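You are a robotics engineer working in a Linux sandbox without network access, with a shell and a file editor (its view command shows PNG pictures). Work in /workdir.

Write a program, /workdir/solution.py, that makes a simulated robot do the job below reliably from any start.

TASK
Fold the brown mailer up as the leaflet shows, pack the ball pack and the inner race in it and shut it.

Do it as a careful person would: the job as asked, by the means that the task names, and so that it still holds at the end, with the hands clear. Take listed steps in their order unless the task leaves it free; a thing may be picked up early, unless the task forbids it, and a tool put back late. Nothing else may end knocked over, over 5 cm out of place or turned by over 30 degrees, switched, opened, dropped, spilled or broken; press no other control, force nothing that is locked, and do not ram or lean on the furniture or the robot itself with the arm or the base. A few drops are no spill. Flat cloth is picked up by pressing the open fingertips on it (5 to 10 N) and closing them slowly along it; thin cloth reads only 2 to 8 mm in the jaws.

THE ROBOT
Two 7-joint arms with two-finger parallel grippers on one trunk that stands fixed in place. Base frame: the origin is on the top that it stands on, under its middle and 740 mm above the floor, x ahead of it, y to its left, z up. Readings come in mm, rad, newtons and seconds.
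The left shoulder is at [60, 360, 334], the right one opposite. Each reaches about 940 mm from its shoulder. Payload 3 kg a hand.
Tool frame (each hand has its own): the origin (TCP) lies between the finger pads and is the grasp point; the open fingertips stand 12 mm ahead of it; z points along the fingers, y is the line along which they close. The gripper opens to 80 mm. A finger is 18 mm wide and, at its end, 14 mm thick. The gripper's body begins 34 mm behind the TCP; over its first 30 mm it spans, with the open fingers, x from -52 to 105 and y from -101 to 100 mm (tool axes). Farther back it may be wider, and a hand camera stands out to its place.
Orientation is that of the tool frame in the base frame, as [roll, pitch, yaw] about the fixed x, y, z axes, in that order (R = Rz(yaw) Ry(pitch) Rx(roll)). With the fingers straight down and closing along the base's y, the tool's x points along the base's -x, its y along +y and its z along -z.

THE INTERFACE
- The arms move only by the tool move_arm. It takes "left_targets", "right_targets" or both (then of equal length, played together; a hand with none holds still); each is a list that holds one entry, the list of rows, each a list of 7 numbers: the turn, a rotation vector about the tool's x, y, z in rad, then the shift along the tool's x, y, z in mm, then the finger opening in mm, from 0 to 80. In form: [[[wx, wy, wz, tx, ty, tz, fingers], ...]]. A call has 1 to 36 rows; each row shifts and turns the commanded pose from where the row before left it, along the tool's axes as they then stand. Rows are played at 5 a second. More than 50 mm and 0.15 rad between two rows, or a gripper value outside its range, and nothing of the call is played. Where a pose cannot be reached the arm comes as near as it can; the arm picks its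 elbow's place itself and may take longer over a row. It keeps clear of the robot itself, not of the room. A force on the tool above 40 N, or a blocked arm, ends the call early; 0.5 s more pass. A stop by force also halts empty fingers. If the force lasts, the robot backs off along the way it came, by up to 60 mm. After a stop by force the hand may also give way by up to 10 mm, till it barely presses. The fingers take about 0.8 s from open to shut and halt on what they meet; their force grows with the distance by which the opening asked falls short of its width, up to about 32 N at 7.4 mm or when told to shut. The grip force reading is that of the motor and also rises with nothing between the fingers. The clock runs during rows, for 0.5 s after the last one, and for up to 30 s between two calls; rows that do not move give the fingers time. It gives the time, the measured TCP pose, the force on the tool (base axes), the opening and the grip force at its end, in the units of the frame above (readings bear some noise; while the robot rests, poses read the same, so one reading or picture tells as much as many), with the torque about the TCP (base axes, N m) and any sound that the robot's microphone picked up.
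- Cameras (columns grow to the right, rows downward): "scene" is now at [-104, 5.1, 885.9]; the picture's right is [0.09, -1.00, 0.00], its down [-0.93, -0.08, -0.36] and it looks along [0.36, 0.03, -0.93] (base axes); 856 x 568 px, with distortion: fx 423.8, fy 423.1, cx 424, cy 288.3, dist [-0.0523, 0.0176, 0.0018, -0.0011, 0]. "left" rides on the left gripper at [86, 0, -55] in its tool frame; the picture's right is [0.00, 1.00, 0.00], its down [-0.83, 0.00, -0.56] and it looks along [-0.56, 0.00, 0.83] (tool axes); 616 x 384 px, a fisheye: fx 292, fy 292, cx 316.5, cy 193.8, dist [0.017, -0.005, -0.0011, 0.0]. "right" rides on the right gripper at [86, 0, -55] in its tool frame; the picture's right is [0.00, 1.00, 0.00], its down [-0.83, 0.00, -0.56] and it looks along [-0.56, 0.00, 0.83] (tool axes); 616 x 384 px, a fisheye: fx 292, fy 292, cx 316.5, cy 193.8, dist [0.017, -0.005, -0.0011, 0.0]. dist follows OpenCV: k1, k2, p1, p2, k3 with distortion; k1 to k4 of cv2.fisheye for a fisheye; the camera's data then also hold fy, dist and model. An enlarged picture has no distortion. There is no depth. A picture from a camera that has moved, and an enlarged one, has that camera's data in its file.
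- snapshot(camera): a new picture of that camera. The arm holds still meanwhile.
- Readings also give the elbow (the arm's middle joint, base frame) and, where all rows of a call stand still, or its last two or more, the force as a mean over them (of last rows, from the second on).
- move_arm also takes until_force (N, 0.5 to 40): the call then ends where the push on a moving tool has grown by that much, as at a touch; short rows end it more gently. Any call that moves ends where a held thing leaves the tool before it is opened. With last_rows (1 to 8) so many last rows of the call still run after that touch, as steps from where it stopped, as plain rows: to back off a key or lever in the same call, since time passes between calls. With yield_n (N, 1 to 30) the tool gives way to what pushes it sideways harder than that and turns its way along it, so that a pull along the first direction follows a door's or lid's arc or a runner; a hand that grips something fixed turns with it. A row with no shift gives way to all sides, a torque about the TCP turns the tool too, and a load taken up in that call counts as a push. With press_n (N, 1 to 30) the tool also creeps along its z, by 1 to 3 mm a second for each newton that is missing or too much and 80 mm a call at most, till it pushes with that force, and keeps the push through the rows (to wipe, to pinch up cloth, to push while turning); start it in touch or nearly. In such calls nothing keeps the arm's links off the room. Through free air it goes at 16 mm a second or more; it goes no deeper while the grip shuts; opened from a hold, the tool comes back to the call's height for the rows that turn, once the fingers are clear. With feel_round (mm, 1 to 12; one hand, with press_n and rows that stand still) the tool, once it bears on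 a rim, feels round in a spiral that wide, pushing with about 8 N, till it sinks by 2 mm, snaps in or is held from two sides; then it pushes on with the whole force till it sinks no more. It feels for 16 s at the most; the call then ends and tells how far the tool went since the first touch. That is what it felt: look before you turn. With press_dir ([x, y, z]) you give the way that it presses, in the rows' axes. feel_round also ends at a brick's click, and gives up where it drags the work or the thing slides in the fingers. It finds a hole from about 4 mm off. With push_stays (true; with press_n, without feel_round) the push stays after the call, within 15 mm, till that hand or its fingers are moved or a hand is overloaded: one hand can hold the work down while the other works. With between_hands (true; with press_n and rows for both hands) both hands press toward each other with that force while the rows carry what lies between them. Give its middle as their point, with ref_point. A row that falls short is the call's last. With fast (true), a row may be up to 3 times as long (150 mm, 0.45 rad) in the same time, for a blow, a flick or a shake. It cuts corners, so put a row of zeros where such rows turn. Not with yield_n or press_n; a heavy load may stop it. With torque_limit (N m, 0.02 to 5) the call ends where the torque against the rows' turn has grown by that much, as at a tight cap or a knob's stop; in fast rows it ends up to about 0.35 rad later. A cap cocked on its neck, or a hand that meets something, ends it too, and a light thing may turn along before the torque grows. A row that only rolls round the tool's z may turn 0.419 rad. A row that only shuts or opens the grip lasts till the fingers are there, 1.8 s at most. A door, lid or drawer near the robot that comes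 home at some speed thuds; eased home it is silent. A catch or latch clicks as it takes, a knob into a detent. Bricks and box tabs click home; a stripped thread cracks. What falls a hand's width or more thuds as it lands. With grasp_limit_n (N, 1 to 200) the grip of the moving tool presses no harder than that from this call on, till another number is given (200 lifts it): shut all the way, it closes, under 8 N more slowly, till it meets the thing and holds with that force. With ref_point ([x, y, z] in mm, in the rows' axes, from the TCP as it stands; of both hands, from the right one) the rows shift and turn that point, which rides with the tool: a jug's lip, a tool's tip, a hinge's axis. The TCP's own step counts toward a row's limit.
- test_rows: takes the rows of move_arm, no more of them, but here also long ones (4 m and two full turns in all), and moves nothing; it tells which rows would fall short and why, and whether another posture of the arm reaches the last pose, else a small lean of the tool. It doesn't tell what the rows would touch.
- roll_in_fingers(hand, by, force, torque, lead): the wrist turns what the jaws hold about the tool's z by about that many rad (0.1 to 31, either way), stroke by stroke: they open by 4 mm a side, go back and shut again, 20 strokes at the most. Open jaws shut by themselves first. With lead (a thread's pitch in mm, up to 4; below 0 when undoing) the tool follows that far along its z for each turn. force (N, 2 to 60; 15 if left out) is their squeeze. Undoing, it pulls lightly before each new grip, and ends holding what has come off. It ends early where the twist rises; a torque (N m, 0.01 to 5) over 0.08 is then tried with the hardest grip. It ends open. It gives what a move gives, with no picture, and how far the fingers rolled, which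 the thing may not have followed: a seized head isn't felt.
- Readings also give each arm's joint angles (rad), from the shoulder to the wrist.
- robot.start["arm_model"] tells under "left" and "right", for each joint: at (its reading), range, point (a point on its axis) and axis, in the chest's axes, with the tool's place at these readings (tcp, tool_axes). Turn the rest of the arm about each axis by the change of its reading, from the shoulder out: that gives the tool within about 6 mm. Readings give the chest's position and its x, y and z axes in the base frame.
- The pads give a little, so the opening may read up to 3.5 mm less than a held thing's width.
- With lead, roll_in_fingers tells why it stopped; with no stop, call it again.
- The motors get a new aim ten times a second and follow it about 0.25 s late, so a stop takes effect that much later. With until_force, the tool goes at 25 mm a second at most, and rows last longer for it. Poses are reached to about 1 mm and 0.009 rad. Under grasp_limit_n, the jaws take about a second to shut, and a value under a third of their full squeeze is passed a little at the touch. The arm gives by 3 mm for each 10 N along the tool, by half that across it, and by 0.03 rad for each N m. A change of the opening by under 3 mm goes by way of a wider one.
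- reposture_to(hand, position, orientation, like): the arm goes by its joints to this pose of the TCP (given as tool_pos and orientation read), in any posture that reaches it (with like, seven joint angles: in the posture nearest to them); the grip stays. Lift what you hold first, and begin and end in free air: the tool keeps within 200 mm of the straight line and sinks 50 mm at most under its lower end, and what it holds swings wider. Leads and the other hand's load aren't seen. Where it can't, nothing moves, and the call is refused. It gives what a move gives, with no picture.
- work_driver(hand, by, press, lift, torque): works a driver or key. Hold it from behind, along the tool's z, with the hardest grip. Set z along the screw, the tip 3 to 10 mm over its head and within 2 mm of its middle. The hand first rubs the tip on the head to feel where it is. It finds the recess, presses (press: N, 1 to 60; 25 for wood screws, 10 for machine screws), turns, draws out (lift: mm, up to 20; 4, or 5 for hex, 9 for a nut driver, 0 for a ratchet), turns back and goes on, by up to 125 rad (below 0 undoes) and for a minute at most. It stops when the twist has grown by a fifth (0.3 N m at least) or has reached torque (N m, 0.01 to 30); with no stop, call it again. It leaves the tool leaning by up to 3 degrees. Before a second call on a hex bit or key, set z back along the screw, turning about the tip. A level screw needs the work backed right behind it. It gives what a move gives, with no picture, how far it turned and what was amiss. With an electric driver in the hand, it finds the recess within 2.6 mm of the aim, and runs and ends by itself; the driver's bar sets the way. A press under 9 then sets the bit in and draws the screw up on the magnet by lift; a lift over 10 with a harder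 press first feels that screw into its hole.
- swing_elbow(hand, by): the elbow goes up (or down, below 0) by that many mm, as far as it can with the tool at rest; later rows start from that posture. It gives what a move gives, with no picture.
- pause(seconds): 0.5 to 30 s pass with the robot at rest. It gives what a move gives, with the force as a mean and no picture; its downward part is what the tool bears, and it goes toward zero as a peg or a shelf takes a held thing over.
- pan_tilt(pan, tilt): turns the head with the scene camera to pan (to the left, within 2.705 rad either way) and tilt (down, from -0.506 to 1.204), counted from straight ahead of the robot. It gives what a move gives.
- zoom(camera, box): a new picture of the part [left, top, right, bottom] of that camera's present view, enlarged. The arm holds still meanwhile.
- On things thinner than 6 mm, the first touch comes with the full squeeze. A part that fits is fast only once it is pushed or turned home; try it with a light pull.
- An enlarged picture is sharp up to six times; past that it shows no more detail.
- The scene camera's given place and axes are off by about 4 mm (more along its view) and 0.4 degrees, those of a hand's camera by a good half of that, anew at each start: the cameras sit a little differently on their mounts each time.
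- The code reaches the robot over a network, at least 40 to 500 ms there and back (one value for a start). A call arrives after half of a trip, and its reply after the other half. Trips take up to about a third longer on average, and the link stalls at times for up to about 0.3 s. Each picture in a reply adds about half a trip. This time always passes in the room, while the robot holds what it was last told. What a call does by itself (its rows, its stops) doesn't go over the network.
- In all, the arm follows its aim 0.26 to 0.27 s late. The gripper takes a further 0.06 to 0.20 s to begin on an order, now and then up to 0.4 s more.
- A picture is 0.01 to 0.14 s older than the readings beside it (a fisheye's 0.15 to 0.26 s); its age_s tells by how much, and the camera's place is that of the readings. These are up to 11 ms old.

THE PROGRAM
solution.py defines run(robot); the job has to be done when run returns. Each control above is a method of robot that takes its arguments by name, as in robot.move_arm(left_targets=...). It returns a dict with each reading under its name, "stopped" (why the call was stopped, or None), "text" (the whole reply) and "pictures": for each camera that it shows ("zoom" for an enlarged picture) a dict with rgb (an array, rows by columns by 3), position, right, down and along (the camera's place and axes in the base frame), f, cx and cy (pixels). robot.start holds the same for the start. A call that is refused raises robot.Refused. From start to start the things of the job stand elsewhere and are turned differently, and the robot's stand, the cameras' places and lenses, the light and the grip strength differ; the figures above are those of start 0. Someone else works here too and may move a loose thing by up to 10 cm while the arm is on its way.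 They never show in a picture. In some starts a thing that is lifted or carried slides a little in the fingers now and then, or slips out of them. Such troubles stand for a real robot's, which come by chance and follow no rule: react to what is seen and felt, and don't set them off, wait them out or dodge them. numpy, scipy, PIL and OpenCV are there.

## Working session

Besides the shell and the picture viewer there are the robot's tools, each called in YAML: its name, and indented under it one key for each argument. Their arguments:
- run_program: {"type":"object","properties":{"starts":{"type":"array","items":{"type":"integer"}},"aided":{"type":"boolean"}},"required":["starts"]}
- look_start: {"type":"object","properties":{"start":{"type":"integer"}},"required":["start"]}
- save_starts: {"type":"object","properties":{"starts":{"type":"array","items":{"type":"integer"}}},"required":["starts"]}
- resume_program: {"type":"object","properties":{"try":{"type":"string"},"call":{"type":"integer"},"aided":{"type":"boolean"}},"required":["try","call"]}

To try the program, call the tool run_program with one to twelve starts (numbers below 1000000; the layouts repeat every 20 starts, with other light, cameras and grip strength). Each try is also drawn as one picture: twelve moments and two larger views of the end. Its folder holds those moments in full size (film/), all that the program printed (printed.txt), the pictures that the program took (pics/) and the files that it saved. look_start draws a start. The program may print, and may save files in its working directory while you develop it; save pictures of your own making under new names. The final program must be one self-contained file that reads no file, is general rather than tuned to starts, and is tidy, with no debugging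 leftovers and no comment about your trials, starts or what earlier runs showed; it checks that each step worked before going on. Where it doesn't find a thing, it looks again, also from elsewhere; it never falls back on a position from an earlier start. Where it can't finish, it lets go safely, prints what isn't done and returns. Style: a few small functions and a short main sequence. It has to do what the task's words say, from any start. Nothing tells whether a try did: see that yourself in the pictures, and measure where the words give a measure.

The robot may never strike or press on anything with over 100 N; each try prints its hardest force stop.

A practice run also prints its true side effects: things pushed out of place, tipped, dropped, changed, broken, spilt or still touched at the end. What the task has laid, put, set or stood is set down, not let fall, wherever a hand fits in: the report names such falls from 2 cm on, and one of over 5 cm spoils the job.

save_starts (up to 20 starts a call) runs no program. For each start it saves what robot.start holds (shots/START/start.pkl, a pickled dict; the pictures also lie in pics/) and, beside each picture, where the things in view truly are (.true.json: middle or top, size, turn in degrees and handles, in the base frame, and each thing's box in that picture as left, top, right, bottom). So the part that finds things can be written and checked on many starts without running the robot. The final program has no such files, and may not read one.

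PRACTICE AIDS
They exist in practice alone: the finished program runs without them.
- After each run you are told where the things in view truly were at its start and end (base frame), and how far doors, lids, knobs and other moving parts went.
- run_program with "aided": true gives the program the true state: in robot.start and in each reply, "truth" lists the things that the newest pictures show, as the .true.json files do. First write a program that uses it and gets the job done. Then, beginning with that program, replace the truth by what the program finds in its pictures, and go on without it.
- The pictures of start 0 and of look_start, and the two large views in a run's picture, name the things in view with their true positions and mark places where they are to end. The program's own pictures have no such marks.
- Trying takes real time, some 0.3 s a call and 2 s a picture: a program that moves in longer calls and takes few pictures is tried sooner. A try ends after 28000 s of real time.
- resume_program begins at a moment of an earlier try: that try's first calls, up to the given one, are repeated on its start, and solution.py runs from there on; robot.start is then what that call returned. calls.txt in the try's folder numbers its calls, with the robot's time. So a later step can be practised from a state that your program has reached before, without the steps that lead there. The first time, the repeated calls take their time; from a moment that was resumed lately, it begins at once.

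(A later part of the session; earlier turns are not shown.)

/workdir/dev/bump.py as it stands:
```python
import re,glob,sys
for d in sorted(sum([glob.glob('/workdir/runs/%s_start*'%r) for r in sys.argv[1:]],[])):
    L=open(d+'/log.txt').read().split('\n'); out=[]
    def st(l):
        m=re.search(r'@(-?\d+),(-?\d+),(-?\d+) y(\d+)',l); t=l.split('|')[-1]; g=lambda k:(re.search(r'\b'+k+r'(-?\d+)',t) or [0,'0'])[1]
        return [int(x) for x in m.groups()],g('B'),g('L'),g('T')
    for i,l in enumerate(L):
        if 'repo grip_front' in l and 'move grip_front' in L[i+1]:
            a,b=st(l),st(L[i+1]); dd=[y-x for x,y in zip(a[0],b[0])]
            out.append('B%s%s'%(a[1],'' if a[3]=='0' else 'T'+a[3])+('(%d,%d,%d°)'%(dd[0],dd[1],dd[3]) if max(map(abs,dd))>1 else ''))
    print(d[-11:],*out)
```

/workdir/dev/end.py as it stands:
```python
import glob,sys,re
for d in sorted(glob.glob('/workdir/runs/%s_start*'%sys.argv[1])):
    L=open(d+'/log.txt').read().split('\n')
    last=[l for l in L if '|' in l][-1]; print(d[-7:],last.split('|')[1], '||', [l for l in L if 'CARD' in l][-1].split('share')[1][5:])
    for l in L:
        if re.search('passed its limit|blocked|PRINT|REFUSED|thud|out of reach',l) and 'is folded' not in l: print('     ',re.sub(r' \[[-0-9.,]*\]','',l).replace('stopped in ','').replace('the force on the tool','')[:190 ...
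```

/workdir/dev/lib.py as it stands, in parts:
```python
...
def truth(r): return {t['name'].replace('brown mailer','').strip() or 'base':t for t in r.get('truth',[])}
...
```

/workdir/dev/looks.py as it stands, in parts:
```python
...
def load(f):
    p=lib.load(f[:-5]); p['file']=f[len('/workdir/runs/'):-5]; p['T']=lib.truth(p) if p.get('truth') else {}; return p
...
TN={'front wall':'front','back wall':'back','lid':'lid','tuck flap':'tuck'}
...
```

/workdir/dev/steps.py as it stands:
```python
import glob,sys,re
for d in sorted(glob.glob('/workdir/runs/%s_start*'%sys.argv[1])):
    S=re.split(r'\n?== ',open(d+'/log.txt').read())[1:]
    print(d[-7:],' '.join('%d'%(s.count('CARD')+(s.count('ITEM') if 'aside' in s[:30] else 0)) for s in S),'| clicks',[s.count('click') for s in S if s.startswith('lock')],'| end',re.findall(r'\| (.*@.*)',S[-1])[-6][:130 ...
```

View /workdir/pics/last_062.png

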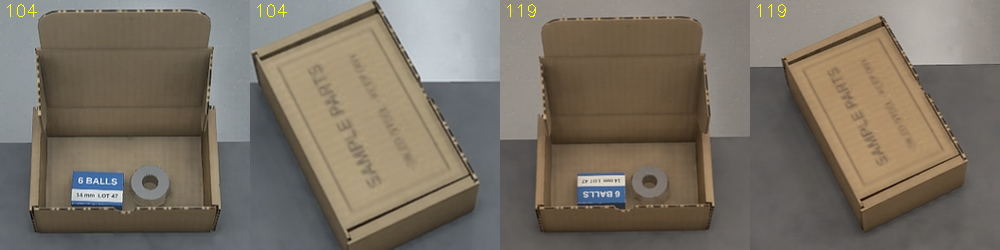

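run_program:
  starts: [80,81,82,83,85,86,87,89,90,91,93,95]
  aided: true

```text
start 80: the program ran to its end; ended at 923 s after 389 calls; force stops 1, the hardest at 40 N; side effects: none; picture: runs/063_start80/film.png
truly, at the start (base frame, mm): brown mailer middle [230.0, -18.0, 2.0], turned 71.0 degrees; ball pack middle [259.0, 381.0, 10.0], turned 33.0 degrees; brown mailer inside top [226.0, -16.0, 3.0], turned 71.0 degrees; inner race middle [225.0, -296.0, 10.0], turned 119.0 degrees; brown mailer left front ear middle [276.0, -155.0, 2.0], turned to -0.0 degrees (shut 90.0, open 0.0); brown mailer front wall middle [314.0, -46.0, 2.0], turned to 0.0 degrees (shut 90.0, open 0.0); brown mailer right front ear middle [350.0, 63.0, 2.0], turned to -0.0 degrees (shut 90.0, open 0.0); brown mailer right inner wall middle [293.0, 169.0, 2.0], turned to 0.0 degrees (shut 90.0, open 0.0); brown mailer right wall top middle [282.0, 136.0, 2.0], turned to 0.0 degrees (shut 90.0, open 0.0)
truly, at the end (base frame, mm): brown mailer middle [308.0, 27.0, 2.0], turned 25.0 degrees; ball pack middle [291.0, -1.0, 13.0], turned 115.0 degrees; brown mailer inside top [306.0, 30.0, 3.0], turned 25.0 degrees; inner race middle [340.0, 24.0, 13.0], turned -143.0 degrees
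truly, parts that move: brown mailer left front ear turns from 90 (shut) to 0 (open) degrees: -0 at the start, -0 to 154 on the way, 89.5 at the end; brown mailer front wall turns from 90 (shut) to 0 (open) degrees: 0 at the start, 0 to 91.1 on the way, 89.2 at the end; brown mailer right front ear turns from 90 (shut) to 0 (open) degrees: -0 at the start, -0 to 156.6 on the way, 89.5 at the end; brown mailer right inner wall turns from 90 (shut) to 0 (open) degrees: 0 at the start, 0 to 110.7 on the way, 98.1 at the end; brown mailer right wall top turns from 90 (shut) to 0 (open) degrees: 0 at the start, -0.5 to 98.2 on the way, 81.1 at the end; brown mailer left outer wall turns from 90 (shut) to 0 (open) degrees: -0 at the start, -0 to 90.4 on the way, 89.6 at the end; brown mailer left wall top turns from 90 (shut) to 0 (open) degrees: 0 at the start, 0 to 97.9 on the way, 83.8 at the end; brown mailer left inner wall turns from 90 (shut) to 0 (open) degrees: 0 at the start, 0 to 110.7 on the way, 95.5 at the end
The mailer is folded, packed and shut.

start 81: the program ran to its end; ended at 1053 s after 437 calls; force stops 1, the hardest at 40 N; side effects: none; picture: runs/063_start81/film.png
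truly, at the start (base frame, mm): brown mailer middle [269.0, -26.0, 2.0], turned 76.0 degrees; ball pack middle [263.0, 397.0, 10.0], turned -130.0 degrees; brown mailer inside top [265.0, -25.0, 3.0], turned 76.0 degrees; inner race middle [340.0, -282.0, 10.0], turned -85.0 degrees; brown mailer left front ear middle [327.0, -159.0, 2.0], turned to -0.0 degrees (shut 90.0, open 0.0); brown mailer front wall middle [355.0, -47.0, 2.0], turned to 0.0 degrees (shut 90.0, open 0.0); brown mailer right inner wall middle [315.0, 165.0, 2.0], turned to 0.0 degrees (shut 90.0, open 0.0); brown mailer left outer wall middle [239.0, -149.0, 2.0], turned to -0.0 degrees (shut 90.0, open 0.0); brown mailer right wall top middle [307.0, 131.0, 2.0], turned to 0.0 degrees (shut 90.0, open 0.0); brown mailer left wall top middle [231.0, -183.0, 2.0], turned to 0.0 degrees (shut 90.0, open 0.0); brown mailer right front ear middle [381.0, 65.0, 2.0], turned to -0.0 degrees (shut 90.0, open 0.0); brown mailer left inner wall middle [223.0, -218.0, 2.0], turned to 0.0 degrees (shut 90.0, open 0.0); brown mailer right outer wall middle [299.0, 96.0, 2.0], turned to -0.0 degrees (shut 90.0, open 0.0); brown mailer right back ear middle [211.0, 106.0, 2.0], turned to 0.0 degrees (shut 90.0, open 0.0); brown mailer left back ear middle [157.0, -117.0, 2.0], turned to 0.0 degrees (shut 90.0, open 0.0)
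truly, at the end (base frame, mm): brown mailer middle [296.0, 55.0, 2.0], turned 23.0 degrees; ball pack middle [280.0, 25.0, 13.0], turned 20.0 degrees; brown mailer inside top [295.0, 58.0, 3.0], turned 23.0 degrees; inner race middle [331.0, 46.0, 13.0], turned 18.0 degrees
truly, parts that move: brown mailer left front ear turns from 90 (shut) to 0 (open) degrees: -0 at the start, -0 to 157.7 on the way, 89.5 at the end; brown mailer front wall turns from 90 (shut) to 0 (open) degrees: 0 at the start, 0 to 91.2 on the way, 89.2 at the end; brown mailer right inner wall turns from 90 (shut) to 0 (open) degrees: 0 at the start, 0 to 111.2 on the way, 98.3 at the end; brown mailer left outer wall turns from 90 (shut) to 0 (open) degrees: -0 at the start, -0 to 90.4 on the way, 89.6 at the end; brown mailer right wall top turns from 90 (shut) to 0 (open) degrees: 0 at the start, -0.6 to 98.1 on the way, 81 at the end; brown mailer left wall top turns from 90 (shut) to 0 (open) degrees: 0 at the start, -0.2 to 98.1 on the way, 89.2 at the end; brown mailer right front ear turns from 90 (shut) to 0 (open) degrees: -0 at the start, -0 to 155.9 on the way, 89.5 at the end; brown mailer left inner wall turns from 90 (shut) to 0 (open) degrees: 0 at the start, 0 to 95.6 on the way, 90.1 at the end
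pack the inner race: what a hand held has slipped out
The mailer is folded, packed and shut.

start 82: the program ran to its end; ended at 797 s after 395 calls; force stops 0; side effects: none; picture: runs/063_start82/film.png
truly, at the start (base frame, mm): brown mailer middle [220.0, -15.0, 2.0], turned 74.0 degrees; ball pack middle [350.0, 248.0, 10.0], turned -62.0 degrees; brown mailer inside top [216.0, -14.0, 3.0], turned 74.0 degrees; inner race middle [230.0, -305.0, 10.0], turned -42.0 degrees; brown mailer right front ear middle [335.0, 72.0, 2.0], turned to -0.0 degrees (shut 90.0, open 0.0); brown mailer right inner wall middle [273.0, 175.0, 2.0], turned to 0.0 degrees (shut 90.0, open 0.0); brown mailer right wall top middle [264.0, 141.0, 2.0], turned to 0.0 degrees (shut 90.0, open 0.0); brown mailer front wall middle [305.0, -39.0, 2.0], turned to 0.0 degrees (shut 90.0, open 0.0); brown mailer right outer wall middle [254.0, 106.0, 2.0], turned to -0.0 degrees (shut 90.0, open 0.0)
truly, at the end (base frame, mm): brown mailer middle [306.0, 27.0, 2.0], turned 24.0 degrees; ball pack middle [287.0, 5.0, 13.0], turned 28.0 degrees; brown mailer inside top [304.0, 31.0, 3.0], turned 24.0 degrees; inner race middle [341.0, 24.0, 13.0], turned 48.0 degrees
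truly, parts that move: brown mailer right front ear turns from 90 (shut) to 0 (open) degrees: -0 at the start, -0 to 156.5 on the way, 89.5 at the end; brown mailer right inner wall turns from 90 (shut) to 0 (open) degrees: 0 at the start, 0 to 97.3 on the way, 96 at the end; brown mailer right wall top turns from 90 (shut) to 0 (open) degrees: 0 at the start, -0.5 to 98 on the way, 83.4 at the end; brown mailer front wall turns from 90 (shut) to 0 (open) degrees: 0 at the start, 0 to 107.5 on the way, 89.2 at the end; brown mailer right outer wall turns from 90 (shut) to 0 (open) degrees: -0 at the start, -0.2 to 90.4 on the way, 89.6 at the end; brown mailer left front ear turns from 90 (shut) to 0 (open) degrees: -0 at the start, -0 to 160.1 on the way, 89.5 at the end; brown mailer left outer wall turns from 90 (shut) to 0 (open) degrees: -0 at the start, -0 to 90.4 on the way, 89.6 at the end; brown mailer left wall top turns from 90 (shut) to 0 (open) degrees: 0 at the start, -0.1 to 98.1 on the way, 83.5 at the end
pack the inner race: the inner race is not under the hand
The mailer is folded, packed and shut.

start 83: the program ran to its end; ended at 782 s after 363 calls; force stops 0; side effects: none; picture: runs/063_start83/film.png
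truly, at the start (base frame, mm): brown mailer middle [206.0, 7.0, 2.0], turned 107.0 degrees; ball pack middle [224.0, 314.0, 10.0], turned 16.0 degrees; brown mailer inside top [202.0, 5.0, 3.0], turned 107.0 degrees; inner race middle [174.0, -260.0, 10.0], turned -65.0 degrees; brown mailer left front ear middle [324.0, -77.0, 2.0], turned to -0.0 degrees (shut 90.0, open 0.0)
truly, at the end (base frame, mm): brown mailer middle [306.0, 30.0, 2.0], turned 25.0 degrees; ball pack middle [286.0, 5.0, 13.0], turned 115.0 degrees; brown mailer inside top [304.0, 34.0, 3.0], turned 25.0 degrees; inner race middle [341.0, 28.0, 13.0], turned 40.0 degrees
truly, parts that move: brown mailer left front ear turns from 90 (shut) to 0 (open) degrees: -0 at the start, -0 to 156.9 on the way, 89.5 at the end; brown mailer left inner wall turns from 90 (shut) to 0 (open) degrees: 0 at the start, 0 to 110.5 on the way, 98.3 at the end; brown mailer left wall top turns from 90 (shut) to 0 (open) degrees: 0 at the start, -0.1 to 98.4 on the way, 81 at the end; brown mailer left outer wall turns from 90 (shut) to 0 (open) degrees: -0 at the start, -0.1 to 90.4 on the way, 89.6 at the end; brown mailer left back ear turns from 90 (shut) to 0 (open) degrees: 0 at the start, -71.9 to 155.5 on the way, 89.5 at the end; brown mailer front wall turns from 90 (shut) to 0 (open) degrees: 0 at the start, 0 to 109.5 on the way, 89.2 at the end; brown mailer left lid wing turns from 90 (shut) to 0 (open) degrees: 0 at the start, 0 to 171.1 on the way, 90.5 at the end; brown mailer back wall turns from 90 (shut) to 0 (open) degrees: -0 at the start, -0 to 160.5 on the way, 90.5 at the end
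The mailer is folded, packed and shut.

start 85: the program ran to its end; ended at 863 s after 407 calls; force stops 0; side effects: none; picture: runs/063_start85/film.png
truly, at the start (base frame, mm): brown mailer middle [198.0, -24.0, 2.0], turned 118.0 degrees; ball pack middle [225.0, 319.0, 10.0], turned 93.0 degrees; brown mailer inside top [195.0, -26.0, 3.0], turned 118.0 degrees; inner race middle [224.0, -289.0, 10.0], turned 145.0 degrees; brown mailer left front ear middle [330.0, -84.0, 2.0], turned to -0.0 degrees (shut 90.0, open 0.0); brown mailer left inner wall middle [292.0, -198.0, 2.0], turned to 0.0 degrees (shut 90.0, open 0.0); brown mailer left wall top middle [275.0, -167.0, 2.0], turned to 0.0 degrees (shut 90.0, open 0.0); brown mailer left outer wall middle [258.0, -135.0, 2.0], turned to -0.0 degrees (shut 90.0, open 0.0); brown mailer front wall middle [276.0, 18.0, 2.0], turned to 0.0 degrees (shut 90.0, open 0.0)
truly, at the end (base frame, mm): brown mailer middle [283.0, 27.0, 2.0], turned 26.0 degrees; ball pack middle [263.0, 5.0, 13.0], turned -152.0 degrees; brown mailer inside top [281.0, 30.0, 3.0], turned 26.0 degrees; inner race middle [310.0, 36.0, 13.0], turned -123.0 degrees
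truly, parts that move: brown mailer left front ear turns from 90 (shut) to 0 (open) degrees: -0 at the start, -0 to 161.9 on the way, 89.5 at the end; brown mailer left inner wall turns from 90 (shut) to 0 (open) degrees: 0 at the start, 0 to 109.1 on the way, 97.6 at the end; brown mailer left wall top turns from 90 (shut) to 0 (open) degrees: 0 at the start, 0 to 98.1 on the way, 81.7 at the end; brown mailer left outer wall turns from 90 (shut) to 0 (open) degrees: -0 at the start, -0 to 90.4 on the way, 89.6 at the end; brown mailer front wall turns from 90 (shut) to 0 (open) degrees: 0 at the start, 0 to 109.1 on the way, 89.2 at the end; brown mailer left back ear turns from 90 (shut) to 0 (open) degrees: 0 at the start, -70.7 to 154.9 on the way, 89.5 at the end; brown mailer left lid wing turns from 90 (shut) to 0 (open) degrees: 0 at the start, 0 to 172 on the way, 91.4 at the end; brown mailer back wall turns from 90 (shut) to 0 (open) degrees: -0 at the start, -0.1 to 160.4 on the way, 90.4 at the end
pack the ball pack: what a hand held has slipped out
The mailer is folded, packed and shut.

start 86: the program ran to its end; ended at 753 s after 338 calls; force stops 1, the hardest at 40 N; side effects: none; picture: runs/063_start86/film.png
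truly, at the start (base frame, mm): brown mailer middle [247.0, 30.0, 2.0], turned 111.0 degrees; ball pack middle [303.0, 393.0, 10.0], turned -104.0 degrees; brown mailer inside top [243.0, 29.0, 3.0], turned 111.0 degrees; inner race middle [258.0, -360.0, 10.0], turned -69.0 degrees; brown mailer right front ear middle [288.0, 169.0, 2.0], turned to -0.0 degrees (shut 90.0, open 0.0); brown mailer front wall middle [330.0, 62.0, 2.0], turned to 0.0 degrees (shut 90.0, open 0.0); brown mailer left front ear middle [370.0, -46.0, 2.0], turned to -0.0 degrees (shut 90.0, open 0.0); brown mailer left inner wall middle [317.0, -154.0, 2.0], turned to 0.0 degrees (shut 90.0, open 0.0); brown mailer right outer wall middle [202.0, 148.0, 2.0], turned to -0.0 degrees (shut 90.0, open 0.0); brown mailer right wall top middle [190.0, 182.0, 2.0], turned to 0.0 degrees (shut 90.0, open 0.0); brown mailer right inner wall middle [177.0, 215.0, 2.0], turned to 0.0 degrees (shut 90.0, open 0.0); brown mailer left wall top middle [304.0, -121.0, 2.0], turned to 0.0 degrees (shut 90.0, open 0.0); brown mailer left outer wall middle [292.0, -88.0, 2.0], turned to -0.0 degrees (shut 90.0, open 0.0)
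truly, at the end (base frame, mm): brown mailer middle [304.0, 30.0, 2.0], turned 26.0 degrees; ball pack middle [282.0, 9.0, 13.0], turned 18.0 degrees; brown mailer inside top [302.0, 34.0, 3.0], turned 26.0 degrees; inner race middle [341.0, 29.0, 13.0], turned 60.0 degrees
truly, parts that move: brown mailer right front ear turns from 90 (shut) to 0 (open) degrees: -0 at the start, -0 to 159.7 on the way, 89.5 at the end; brown mailer front wall turns from 90 (shut) to 0 (open) degrees: 0 at the start, 0 to 108.5 on the way, 89.2 at the end; brown mailer left front ear turns from 90 (shut) to 0 (open) degrees: -0 at the start, -0 to 156.1 on the way, 89.5 at the end; brown mailer left inner wall turns from 90 (shut) to 0 (open) degrees: 0 at the start, 0 to 110.8 on the way, 98.2 at the end; brown mailer right outer wall turns from 90 (shut) to 0 (open) degrees: -0 at the start, -0.3 to 90.4 on the way, 89.6 at the end; brown mailer right wall top turns from 90 (shut) to 0 (open) degrees: 0 at the start, -0.6 to 98 on the way, 81.8 at the end; brown mailer right inner wall turns from 90 (shut) to 0 (open) degrees: 0 at the start, 0 to 111.2 on the way, 97.5 at the end; brown mailer left wall top turns from 90 (shut) to 0 (open) degrees: 0 at the start, 0 to 97.9 on the way, 81 at the end
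The mailer is folded, packed and shut.

start 87: the program ran to its end; ended at 823 s after 353 calls; force stops 0; side effects: none; picture: runs/063_start87/film.png
truly, at the start (base frame, mm): brown mailer middle [190.0, -7.0, 2.0], turned 113.0 degrees; ball pack middle [231.0, 354.0, 10.0], turned -44.0 degrees; brown mailer inside top [186.0, -8.0, 3.0], turned 113.0 degrees; inner race middle [334.0, -313.0, 10.0], turned -21.0 degrees; brown mailer left front ear middle [315.0, -79.0, 2.0], turned to -0.0 degrees (shut 90.0, open 0.0); brown mailer left inner wall middle [266.0, -189.0, 2.0], turned to 0.0 degrees (shut 90.0, open 0.0); brown mailer left wall top middle [253.0, -156.0, 2.0], turned to 0.0 degrees (shut 90.0, open 0.0); brown mailer left outer wall middle [239.0, -123.0, 2.0], turned to -0.0 degrees (shut 90.0, open 0.0); brown mailer front wall middle [272.0, 27.0, 2.0], turned to 0.0 degrees (shut 90.0, open 0.0)
truly, at the end (base frame, mm): brown mailer middle [308.0, 25.0, 2.0], turned 26.0 degrees; ball pack middle [288.0, 2.0, 13.0], turned 116.0 degrees; brown mailer inside top [306.0, 29.0, 3.0], turned 26.0 degrees
truly, parts that move: brown mailer left front ear turns from 90 (shut) to 0 (open) degrees: -0 at the start, -0 to 156.3 on the way, 89.5 at the end; brown mailer left inner wall turns from 90 (shut) to 0 (open) degrees: 0 at the start, 0 to 107.8 on the way, 97 at the end; brown mailer left wall top turns from 90 (shut) to 0 (open) degrees: 0 at the start, -0.2 to 98.2 on the way, 82.4 at the end; brown mailer left outer wall turns from 90 (shut) to 0 (open) degrees: -0 at the start, -0 to 90.4 on the way, 89.6 at the end; brown mailer front wall turns from 90 (shut) to 0 (open) degrees: 0 at the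 start, 0 to 106.9 on the way, 89.2 at the end; brown mailer left back ear turns from 90 (shut) to 0 (open) degrees: 0 at the start, -61.9 to 156.8 on the way, 89.5 at the end; brown mailer left lid wing turns from 90 (shut) to 0 (open) degrees: 0 at the start, -0.7 to 171.2 on the way, 95.1 at the end; brown mailer back wall turns from 90 (shut) to 0 (open) degrees: -0 at the start, -0.9 to 158.5 on the way, 90.8 at the end
The mailer is folded, packed and shut.

start 89: the program ran to its end; ended at 888 s after 368 calls; force stops 0; side effects: none; picture: runs/063_start89/film.png
truly, at the start (base frame, mm): brown mailer middle [245.0, -39.0, 2.0], turned 103.0 degrees; ball pack middle [217.0, 333.0, 10.0], turned -98.0 degrees; brown mailer inside top [242.0, -40.0, 3.0], turned 103.0 degrees; inner race middle [203.0, -343.0, 10.0], turned -4.0 degrees; brown mailer left front ear middle [357.0, -131.0, 2.0], turned to -0.0 degrees (shut 90.0, open 0.0); brown mailer right front ear middle [305.0, 93.0, 2.0], turned to -0.0 degrees (shut 90.0, open 0.0); brown mailer left inner wall middle [290.0, -231.0, 2.0], turned to 0.0 degrees (shut 90.0, open 0.0); brown mailer left wall top middle [282.0, -196.0, 2.0], turned to 0.0 degrees (shut 90.0, open 0.0); brown mailer left outer wall middle [274.0, -162.0, 2.0], turned to -0.0 degrees (shut 90.0, open 0.0); brown mailer front wall middle [332.0, -19.0, 2.0], turned to 0.0 degrees (shut 90.0, open 0.0)
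truly, at the end (base frame, mm): brown mailer middle [308.0, 28.0, 2.0], turned 25.0 degrees; ball pack middle [288.0, 4.0, 13.0], turned 24.0 degrees; brown mailer inside top [307.0, 32.0, 3.0], turned 25.0 degrees
truly, parts that move: brown mailer left front ear turns from 90 (shut) to 0 (open) degrees: -0 at the start, -0 to 160 on the way, 89.5 at the end; brown mailer right front ear turns from 90 (shut) to 0 (open) degrees: -0 at the start, -0 to 158 on the way, 89.5 at the end; brown mailer left inner wall turns from 90 (shut) to 0 (open) degrees: 0 at the start, 0 to 111.3 on the way, 96.8 at the end; brown mailer left wall top turns from 90 (shut) to 0 (open) degrees: 0 at the start, -0.1 to 98.1 on the way, 82.5 at the end; brown mailer left outer wall turns from 90 (shut) to 0 (open) degrees: -0 at the start, -0 to 90.4 on the way, 89.6 at the end; brown mailer front wall turns from 90 (shut) to 0 (open) degrees: 0 at the start, 0 to 108.3 on the way, 89.2 at the end; brown mailer left back ear turns from 90 (shut) to 0 (open) degrees: 0 at the start, -68.9 to 157 on the way, 89.5 at the end; brown mailer back wall turns from 90 (shut) to 0 (open) degrees: -0 at the start, -0.4 to 159.8 on the way, 90.6 at the end
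The mailer is folded, packed and shut.

start 90: the program ran to its end; ended at 838 s after 399 calls; force stops 1, the hardest at 40 N; side effects: none; picture: runs/063_start90/film.png
truly, at the start (base frame, mm): brown mailer middle [232.0, 9.0, 2.0], turned 88.0 degrees; ball pack middle [139.0, 246.0, 10.0], turned -54.0 degrees; brown mailer inside top [228.0, 9.0, 3.0], turned 88.0 degrees; inner race middle [69.0, -221.0, 10.0], turned -97.0 degrees; brown mailer right front ear middle [323.0, 121.0, 2.0], turned to -0.0 degrees (shut 90.0, open 0.0); brown mailer right inner wall middle [237.0, 206.0, 2.0], turned to 0.0 degrees (shut 90.0, open 0.0); brown mailer right wall top middle [236.0, 171.0, 2.0], turned to 0.0 degrees (shut 90.0, open 0.0); brown mailer front wall middle [320.0, 6.0, 2.0], turned to 0.0 degrees (shut 90.0, open 0.0); brown mailer right outer wall middle [235.0, 135.0, 2.0], turned to -0.0 degrees (shut 90.0, open 0.0)
truly, at the end (base frame, mm): brown mailer middle [306.0, 23.0, 2.0], turned 25.0 degrees; ball pack middle [289.0, -2.0, 13.0], turned 115.0 degrees; brown mailer inside top [305.0, 27.0, 3.0], turned 25.0 degrees; inner race middle [339.0, 21.0, 13.0], turned -36.0 degrees
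truly, parts that move: brown mailer right front ear turns from 90 (shut) to 0 (open) degrees: -0 at the start, -0 to 157.2 on the way, 89.5 at the end; brown mailer right inner wall turns from 90 (shut) to 0 (open) degrees: 0 at the start, 0 to 108.3 on the way, 98.8 at the end; brown mailer right wall top turns from 90 (shut) to 0 (open) degrees: 0 at the start, -0.5 to 98 on the way, 80.5 at the end; brown mailer front wall turns from 90 (shut) to 0 (open) degrees: 0 at the start, 0 to 107.9 on the way, 89.2 at the end; brown mailer right outer wall turns from 90 (shut) to 0 (open) degrees: -0 at the start, -0.4 to 90.4 on the way, 89.6 at the end; brown mailer left front ear turns from 90 (shut) to 0 (open) degrees: -0 at the start, -0 to 156.2 on the way, 89.5 at the end; brown mailer left inner wall turns from 90 (shut) to 0 (open) degrees: 0 at the start, 0 to 108.3 on the way, 96 at the end; brown mailer left wall top turns from 90 (shut) to 0 (open) degrees: 0 at the start, -0.1 to 97.9 on the way, 83.4 at the end
pack the ball pack: the ball pack is not under the hand
The mailer is folded, packed and shut.

start 91: the program ran to its end; ended at 855 s after 380 calls; force stops 0; side effects: none; picture: runs/063_start91/film.png
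truly, at the start (base frame, mm): brown mailer middle [220.0, 6.0, 2.0], turned 57.0 degrees; ball pack middle [324.0, 324.0, 10.0], turned -73.0 degrees; brown mailer inside top [217.0, 8.0, 3.0], turned 57.0 degrees; inner race middle [231.0, -346.0, 10.0], turned 41.0 degrees; brown mailer right inner wall middle [329.0, 171.0, 2.0], turned to 0.0 degrees (shut 90.0, open 0.0); brown mailer right front ear middle [356.0, 54.0, 2.0], turned to -0.0 degrees (shut 90.0, open 0.0); brown mailer right wall top middle [309.0, 141.0, 2.0], turned to 0.0 degrees (shut 90.0, open 0.0); brown mailer right outer wall middle [289.0, 111.0, 2.0], turned to -0.0 degrees (shut 90.0, open 0.0)
truly, at the end (base frame, mm): brown mailer middle [307.0, 29.0, 2.0], turned 24.0 degrees; ball pack middle [290.0, 4.0, 13.0], turned 30.0 degrees; brown mailer inside top [305.0, 32.0, 3.0], turned 24.0 degrees; inner race middle [340.0, 26.0, 13.0], turned 162.0 degrees
truly, parts that move: brown mailer right inner wall turns from 90 (shut) to 0 (open) degrees: 0 at the start, 0 to 98 on the way, 96.1 at the end; brown mailer right front ear turns from 90 (shut) to 0 (open) degrees: -0 at the start, -0 to 157.4 on the way, 89.5 at the end; brown mailer right wall top turns from 90 (shut) to 0 (open) degrees: 0 at the start, -0.5 to 98.2 on the way, 83.2 at the end; brown mailer right outer wall turns from 90 (shut) to 0 (open) degrees: -0 at the start, -0.5 to 90.4 on the way, 89.6 at the end; brown mailer left front ear turns from 90 (shut) to 0 (open) degrees: -0 at the start, -0 to 157.8 on the way, 89.5 at the end; brown mailer front wall turns from 90 (shut) to 0 (open) degrees: 0 at the start, 0 to 107.9 on the way, 89.2 at the end; brown mailer left outer wall turns from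 90 (shut) to 0 (open) degrees: -0 at the start, -0 to 90.4 on the way, 89.6 at the end; brown mailer left wall top turns from 90 (shut) to 0 (open) degrees: 0 at the start, -0.1 to 98.2 on the way, 83.3 at the end
pack the inner race: what a hand held has slipped out
The mailer is folded, packed and shut.

start 93: the program ran to its end; ended at 823 s after 355 calls; force stops 0; side effects: none; picture: runs/063_start93/film.png
truly, at the start (base frame, mm): brown mailer middle [273.0, 32.0, 2.0], turned 60.0 degrees; ball pack middle [209.0, 303.0, 10.0], turned 99.0 degrees; brown mailer inside top [269.0, 34.0, 3.0], turned 60.0 degrees; inner race middle [228.0, -326.0, 10.0], turned -150.0 degrees; brown mailer right inner wall middle [370.0, 203.0, 2.0], turned to 0.0 degrees (shut 90.0, open 0.0); brown mailer right wall top middle [353.0, 173.0, 2.0], turned to 0.0 degrees (shut 90.0, open 0.0); brown mailer right front ear middle [406.0, 89.0, 2.0], turned to -0.0 degrees (shut 90.0, open 0.0); brown mailer right outer wall middle [335.0, 142.0, 2.0], turned to -0.0 degrees (shut 90.0, open 0.0); brown mailer front wall middle [350.0, -12.0, 2.0], turned to 0.0 degrees (shut 90.0, open 0.0); brown mailer left front ear middle [292.0, -111.0, 2.0], turned to -0.0 degrees (shut 90.0, open 0.0); brown mailer right back ear middle [253.0, 175.0, 2.0], turned to 0.0 degrees (shut 90.0, open 0.0)
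truly, at the end (base frame, mm): brown mailer middle [306.0, 24.0, 2.0], turned 25.0 degrees; ball pack middle [289.0, -5.0, 13.0], turned -156.0 degrees; brown mailer inside top [304.0, 27.0, 3.0], turned 25.0 degrees; inner race middle [341.0, 22.0, 13.0], turned -31.0 degrees
truly, parts that move: brown mailer right inner wall turns from 90 (shut) to 0 (open) degrees: 0 at the start, 0 to 111.1 on the way, 97.1 at the end; brown mailer right wall top turns from 90 (shut) to 0 (open) degrees: 0 at the start, -0.5 to 97.9 on the way, 82.2 at the end; brown mailer right front ear turns from 90 (shut) to 0 (open) degrees: -0 at the start, -0 to 160 on the way, 89.5 at the end; brown mailer right outer wall turns from 90 (shut) to 0 (open) degrees: -0 at the start, -0.4 to 90.4 on the way, 89.6 at the end; brown mailer front wall turns from 90 (shut) to 0 (open) degrees: 0 at the start, 0 to 109 on the way, 89.2 at the end; brown mailer left front ear turns from 90 (shut) to 0 (open) degrees: -0 at the start, -0 to 158.8 on the way, 89.5 at the end; brown mailer right back ear turns from 90 (shut) to 0 (open) degrees: 0 at the start, -69.2 to 160.1 on the way, 89.5 at the end; brown mailer left wall top turns from 90 (shut) to 0 (open) degrees: 0 at the start, -0.4 to 98 on the way, 84.2 at the end
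The mailer is folded, packed and shut.

start 95: the program ran to its end; ended at 877 s after 376 calls; force stops 0; side effects: none; picture: runs/063_start95/film.png
truly, at the start (base frame, mm): brown mailer middle [248.0, 32.0, 2.0], turned 101.0 degrees; ball pack middle [333.0, 278.0, 10.0], turned -158.0 degrees; brown mailer inside top [244.0, 31.0, 3.0], turned 101.0 degrees; inner race middle [329.0, -415.0, 10.0], turned -174.0 degrees; brown mailer left inner wall middle [287.0, -162.0, 2.0], turned to 0.0 degrees (shut 90.0, open 0.0); brown mailer left front ear middle [357.0, -64.0, 2.0], turned to -0.0 degrees (shut 90.0, open 0.0); brown mailer left wall top middle [280.0, -127.0, 2.0], turned to 0.0 degrees (shut 90.0, open 0.0); brown mailer left outer wall middle [273.0, -92.0, 2.0], turned to -0.0 degrees (shut 90.0, open 0.0); brown mailer right front ear middle [311.0, 162.0, 2.0], turned to -0.0 degrees (shut 90.0, open 0.0); brown mailer front wall middle [335.0, 49.0, 2.0], turned to 0.0 degrees (shut 90.0, open 0.0); brown mailer left back ear middle [185.0, -99.0, 2.0], turned to 0.0 degrees (shut 90.0, open 0.0)
truly, at the end (base frame, mm): brown mailer middle [308.0, 21.0, 2.0], turned 26.0 degrees; ball pack middle [291.0, -4.0, 13.0], turned -62.0 degrees; brown mailer inside top [307.0, 24.0, 3.0], turned 26.0 degrees; inner race middle [341.0, 20.0, 13.0], turned -98.0 degrees
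truly, parts that move: brown mailer left inner wall turns from 90 (shut) to 0 (open) degrees: 0 at the start, 0 to 99 on the way, 96.7 at the end; brown mailer left front ear turns from 90 (shut) to 0 (open) degrees: -0 at the start, -0 to 158.4 on the way, 89.5 at the end; brown mailer left wall top turns from 90 (shut) to 0 (open) degrees: 0 at the start, -0.1 to 98.1 on the way, 82.6 at the end; brown mailer left outer wall turns from 90 (shut) to 0 (open) degrees: -0 at the start, -0 to 90.4 on the way, 89.6 at the end; brown mailer right front ear turns from 90 (shut) to 0 (open) degrees: -0 at the start, -0 to 153.4 on the way, 89.5 at the end; brown mailer front wall turns from 90 (shut) to 0 (open) degrees: 0 at the start, 0 to 108.5 on the way, 89.2 at the end; brown mailer left back ear turns from 90 (shut) to 0 (open) degrees: 0 at the start, -71.4 to 159.2 on the way, 89.5 at the end; brown mailer left lid wing turns from 90 (shut) to 0 (open) degrees: 0 at the start, 0 to 172 on the way, 92.1 at the end
pack the inner race: the inner race is not under the hand
The mailer is folded, packed and shut.
```

```bash
cd /workdir/dev; python steps.py 063 | cut -c1-150; python end.py 063 | grep "limit" | cut -c1-200; python bump.py 063 | grep "(\|T"; python - <<'E'
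from looks import *
for d in sorted(glob.glob('/workdir/runs/063_start*')):
    K={}
    for f in sorted(glob.glob(d+'/look*.json')):
        p=json.load(open(f)); K.update({n:t['now'] for n,t in (lib.truth(p) if p.get('truth') else {}).items() if n in TN})
    print(d[-2:],len(K),{n:v for n,v in K.items() if abs(v-90)>6 and 'top' not in n and 'inner' not in n},end='; ')
E
echo; awk '/== turn the box/,0' ../runs/063_start81/log.txt | sed 's/ \[[-0-9.,]*\]//; s/  */ /g; s/the force on the tool//' | sed -E 's/ [lr](fe|be|o|t|i)[0-9]+//g' | cut -c1-140 | tail -26
```

```text
start80 1 4 1 4 2 2 3 3 4 2 2 3 2 2 2 1 2 | clicks [2, 2] | end F83 T88 L91 lfe90 rfe90 lw95 lt84 rw90 rt81 li96 ri98 lo90 @309,21,2 y26 t0
start81 1 4 1 3 2 2 3 3 2 2 4 4 2 2 2 1 5 | clicks [2, 2] | end F89 T88 L91 lfe90 rfe90 rw94 lw90 lt89 rt81 li90 ri98 lo90 @299,45,2 y23 t0
start82 1 4 4 4 2 2 3 3 2 2 4 2 2 2 2 1 2 | clicks [2, 2] | end F84 T88 L91 rfe90 lfe90 lw94 rt83 rw89 lt84 ri96 li96 ro90 @307,22,2 y25 t0
start83 1 4 4 4 2 2 3 3 2 2 2 2 2 2 2 1 2 | clicks [2, 2] | end F83 T88 L91 lfe90 rfe90 lw91 lt81 rw94 rt83 li98 ri97 lo90 @309,20,2 y26 t0
start85 1 4 4 3 2 2 3 5 2 2 2 3 2 2 2 1 2 | clicks [2, 2] | end F83 T88 L91 lfe90 rfe90 lw91 lt82 rw94 rt83 li98 ri96 lo90 @286,21,2 y25 t0
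start86 1 1 1 3 2 2 3 3 2 2 3 2 2 2 2 1 2 | clicks [2, 2] | end F83 T88 L91 rfe90 lfe90 rw92 rt82 lw95 lt81 ri98 li98 ro90 @308,23,2 y26 t0
start87 1 4 1 4 2 2 3 3 2 2 2 3 2 2 2 1 2 | clicks [2, 2] | end F83 T88 L91 rfe90 lfe90 rw96 rt82 lw95 lt82 ri97 li97 ro90 @311,19,2 y26 t0
start89 1 1 1 4 2 2 3 3 2 2 4 3 2 2 2 1 2 | clicks [2, 2] | end F84 T88 L91 rfe90 lfe90 rw91 rt90 lw89 lt82 ri90 li97 ro90 @310,23,2 y25 t0
start90 1 4 4 4 2 2 3 3 2 2 2 4 2 2 2 1 2 | clicks [2, 2] | end F83 T88 L91 rfe90 lfe90 rw92 rt80 lw94 ri99 lt83 li96 ro90 @309,18,2 y25 t0
start91 1 1 4 4 2 2 3 3 2 2 4 2 2 2 2 1 2 | clicks [2, 2] | end F83 T88 L91 rfe90 lfe90 rw94 lw94 rt83 lt83 ri96 li96 ro90 @310,22,2 y25 t0
start93 1 1 4 3 2 2 3 3 2 2 3 2 2 2 2 1 2 | clicks [2, 2] | end F84 T88 L91 lfe90 rfe90 lt84 lw90 rw94 rt82 li95 ri97 lo90 @309,17,2 y26 t0
start95 1 1 4 4 2 2 3 3 2 2 4 2 2 2 2 1 2 | clicks [2, 2] | end F84 T88 L91 rfe90 lfe90 rt84 rw89 lw92 lt83 ri95 li97 ro90 @311,16,2 y26 t0
      58 118 move raise_front_:645 l p[426.5,74.5,55.4] F[2,1,-1] g0.0  r p[341.4,43.0,17.4] F[-1,-2,3] g59.5  G25 row 25 (right hand):  passed its limit at 4 | F68 @330,2,2 y92 t1
      52 102 move raise_front_:645 l p[329.5,-45.6,17.2] F[-1,1,6]T0.27 g60.5  r p[402.6,-73.0,59.8] F[0,0,-1]T0.20 g0.1  G23 row 28 (left hand):  passed its limit at 40 | F76 @311,-3,2 y90 t0
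      94 230 move fold_flap:751 l p[427.7,98.4,44.6] F[0,0,0] g0.1  r p[288.5,8.4,39.5] F[-2,-2,0] g2.5  G35 G45 row 16 (right hand):  passed its limit at 4 | F90 lbe71 lfe82 B92 rbe-35 @349,4,2 y
      183 415 move grip_front_w:687 r p[264.6,-62.7,42.1] F[0,0,1] g2.6  G42 row 1 (right hand):  passed its limit at 40 | rfe85 F89 rbe84 B88 lfe83 lbe83 @323,1,2 y269 t0
80 16 {'left lid wing': -0.3, 'right lid wing': 0.2, 'lid': 0.1, 'tuck flap': 0.0}; 81 16 {'left lid wing': -0.6, 'lid': 0.1, 'right lid wing': 0.2, 'tuck flap': 0.0}; 82 16 {'left lid wing': 1.1, 'right lid wing': 0.1, 'lid': 0.3, 'tuck flap': -0.2}; 83 16 {'left lid wing': 1.1, 'lid': 0.3, 'tuck flap': 0.0, 'right lid wing': 0.2}; 85 16 {'left lid wing': 1.0, 'lid': 0.3, 'tuck flap': -0.1, 'right lid wing': 0.9}; 86 16 {'left lid wing': 1.1, 'lid': 0.0, 'tuck flap': 0.0, 'right lid wing': -0.2}; 87 16 {'left lid wing': -0.7, 'lid': -0.2, 'tuck flap': 0.0, 'right lid wing': 0.2}; 89 16 {'left lid wing': -0.4, 'lid': -0.3, 'right lid wing': -0.9, 'tuck flap': 0.0}; 90 16 {'left lid wing': -1.3, 'lid': -0.0, 'tuck flap': 0.0, 'right lid wing': 0.1}; 91 16 {'right lid wing': -0.1, 'lid': 0.3, 'tuck flap': -0.0, 'left lid wing': 1.1}; 93 16 {'left lid wing': 1.1, 'right lid wing': -0.1, 'lid': 0.1, 'tuck flap': 0.0}; 95 16 {'left lid wing': 1.1, 'lid': 0.2, 'right lid wing': 0.4, 'tuck flap': 0.0}; 
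411 982 repo shut_lid:951 r p[539.8,-384.0,489.9] F[0,0,0] g29.7 | @302,36,2 y23 t0
412 0 zoom scene:533 look068 | @302,36,2 y23 t0
 CARD [301.4 35.8] 113.4 err [-0.6 -0.2 0.4] share 0.00 front90 back90 lou90 lto82 lin98 rou90 rto82 rin98 rwi91 lwi-33 lid81 tuck87
413 986 repo shut_lid:945 r p[351.2,-79.1,205.3] F[-1,-1,0] g29.7 | F89 T88 L91 rw94 lw90 @302,36,2 y23 t0
414 988 move shut_lid:946 r p[336.2,-44.2,182.5] F[0,0,0] g46.0 | L91 F89 T88 rw94 lw90 @302,36,2 y23 t0
415 993 move shut_lid:948 r p[319.0,-5.1,109.3] F[0,1,-1] g29.7 | L91 F89 T88 lw90 rw94 B91 @302,36,2 y23 t0
416 997 move shut_lid:948 r p[319.6,-5.9,101.6] F[0,0,1] g29.7 | L91 F89 T88 lw90 rw94 B91 @302,36,2 y23 t0
417 1005 move shut_lid:948 r p[323.2,-14.1,76.6] F[0,0,2] g29.7 | F89 T88 L91 rw94 lw90 @302,36,2 y23 t0
418 1011 move shut_lid:948 r p[324.5,-15.5,67.8] F[0,3,8]T0.16 g31.2 G3 | F89 T88 L91 lw90 rw94 @299,46,2 y23 t1
419 1013 move shut_lid:949 r p[325.0,-17.6,85.2] F[1,0,0] g30.1 | F89 T88 L91 lw90 rw94 @299,45,2 y23 t0
420 1015 move shut_lid:950 r p[325.1,-17.6,255.2] F[0,-1,1] g30.1 | L91 F89 T88 lw90 rw94 @299,45,2 y23 t0
421 1018 repo shut_lid:951 r p[539.7,-386.0,490.6] F[0,1,0] g30.1 | @299,45,2 y23 t0
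422 0 zoom scene:533 look069 | @299,45,2 y23 t0
 CARD [298.6 44.6] 113.3 err [-0.4 -0.4 0.3] share 0.00 front90 back90 lou90 lto82 lin98 rou90 rto82 rin98 rwi92 lwi-33 lid80 tuck87
423 1022 repo shut_lid:945 r p[348.0,-71.1,205.1] F[0,0,-1] g30.1 | F89 T88 L91 lw90 rw94 @299,45,2 y23 t0
424 1023 move shut_lid:946 r p[332.5,-35.0,182.3] F[0,1,-1] g46.3 | L91 F89 T88 lw90 rw94 @299,45,2 y23 t0
425 1028 move shut_lid:948 r p[316.4,3.9,109.1] F[0,-1,0] g30.3 | L91 F89 T88 rw94 lw90 B91 @299,45,2 y23 t0
426 1032 move shut_lid:948 r p[316.5,2.4,101.5] F[0,0,0] g30.3 | L91 F89 T88 lw90 rw94 B91 @299,45,2 y23 t0
427 1040 move shut_lid:948 r p[319.9,-4.1,76.5] F[-1,2,2] g30.6 | F89 T88 L91 rw94 lw90 @299,45,2 y23 t0
428 1046 move shut_lid:948 r p[321.2,-6.9,67.8] F[-4,3,11]T0.23 g31.2 G4 | F89 T88 L91 rw94 lw90 @296,55,3 y23 t1
429 1048 move shut_lid:949 r p[321.0,-7.7,84.3] F[0,-1,0] g29.7 | F89 T88 L91 lw90 rw94 @296,55,2 y23 t0
430 1050 move shut_lid:950 r p[321.8,-9.8,253.2] F[0,0,0] g29.7 | L91 F89 T88 lw90 rw94 @296,55,2 y23 t0
431 1053 repo shut_lid:951 r p[539.9,-385.2,489.8] F[0,0,0] g29.7 | @296,55,2 y23 t0
432 0 zoom scene:533 look070 | @296,55,2 y23 t0
 CARD [295.6 54. ] 112.6 err [-0.4 -1. -0.4] share 0.00 front90 back87 lou90 lto82 lin98 rou90 rto82 rin98 rwi93 lwi-36 lid89 tuck88
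 PRINT The mailer is folded, packed and shut.
```

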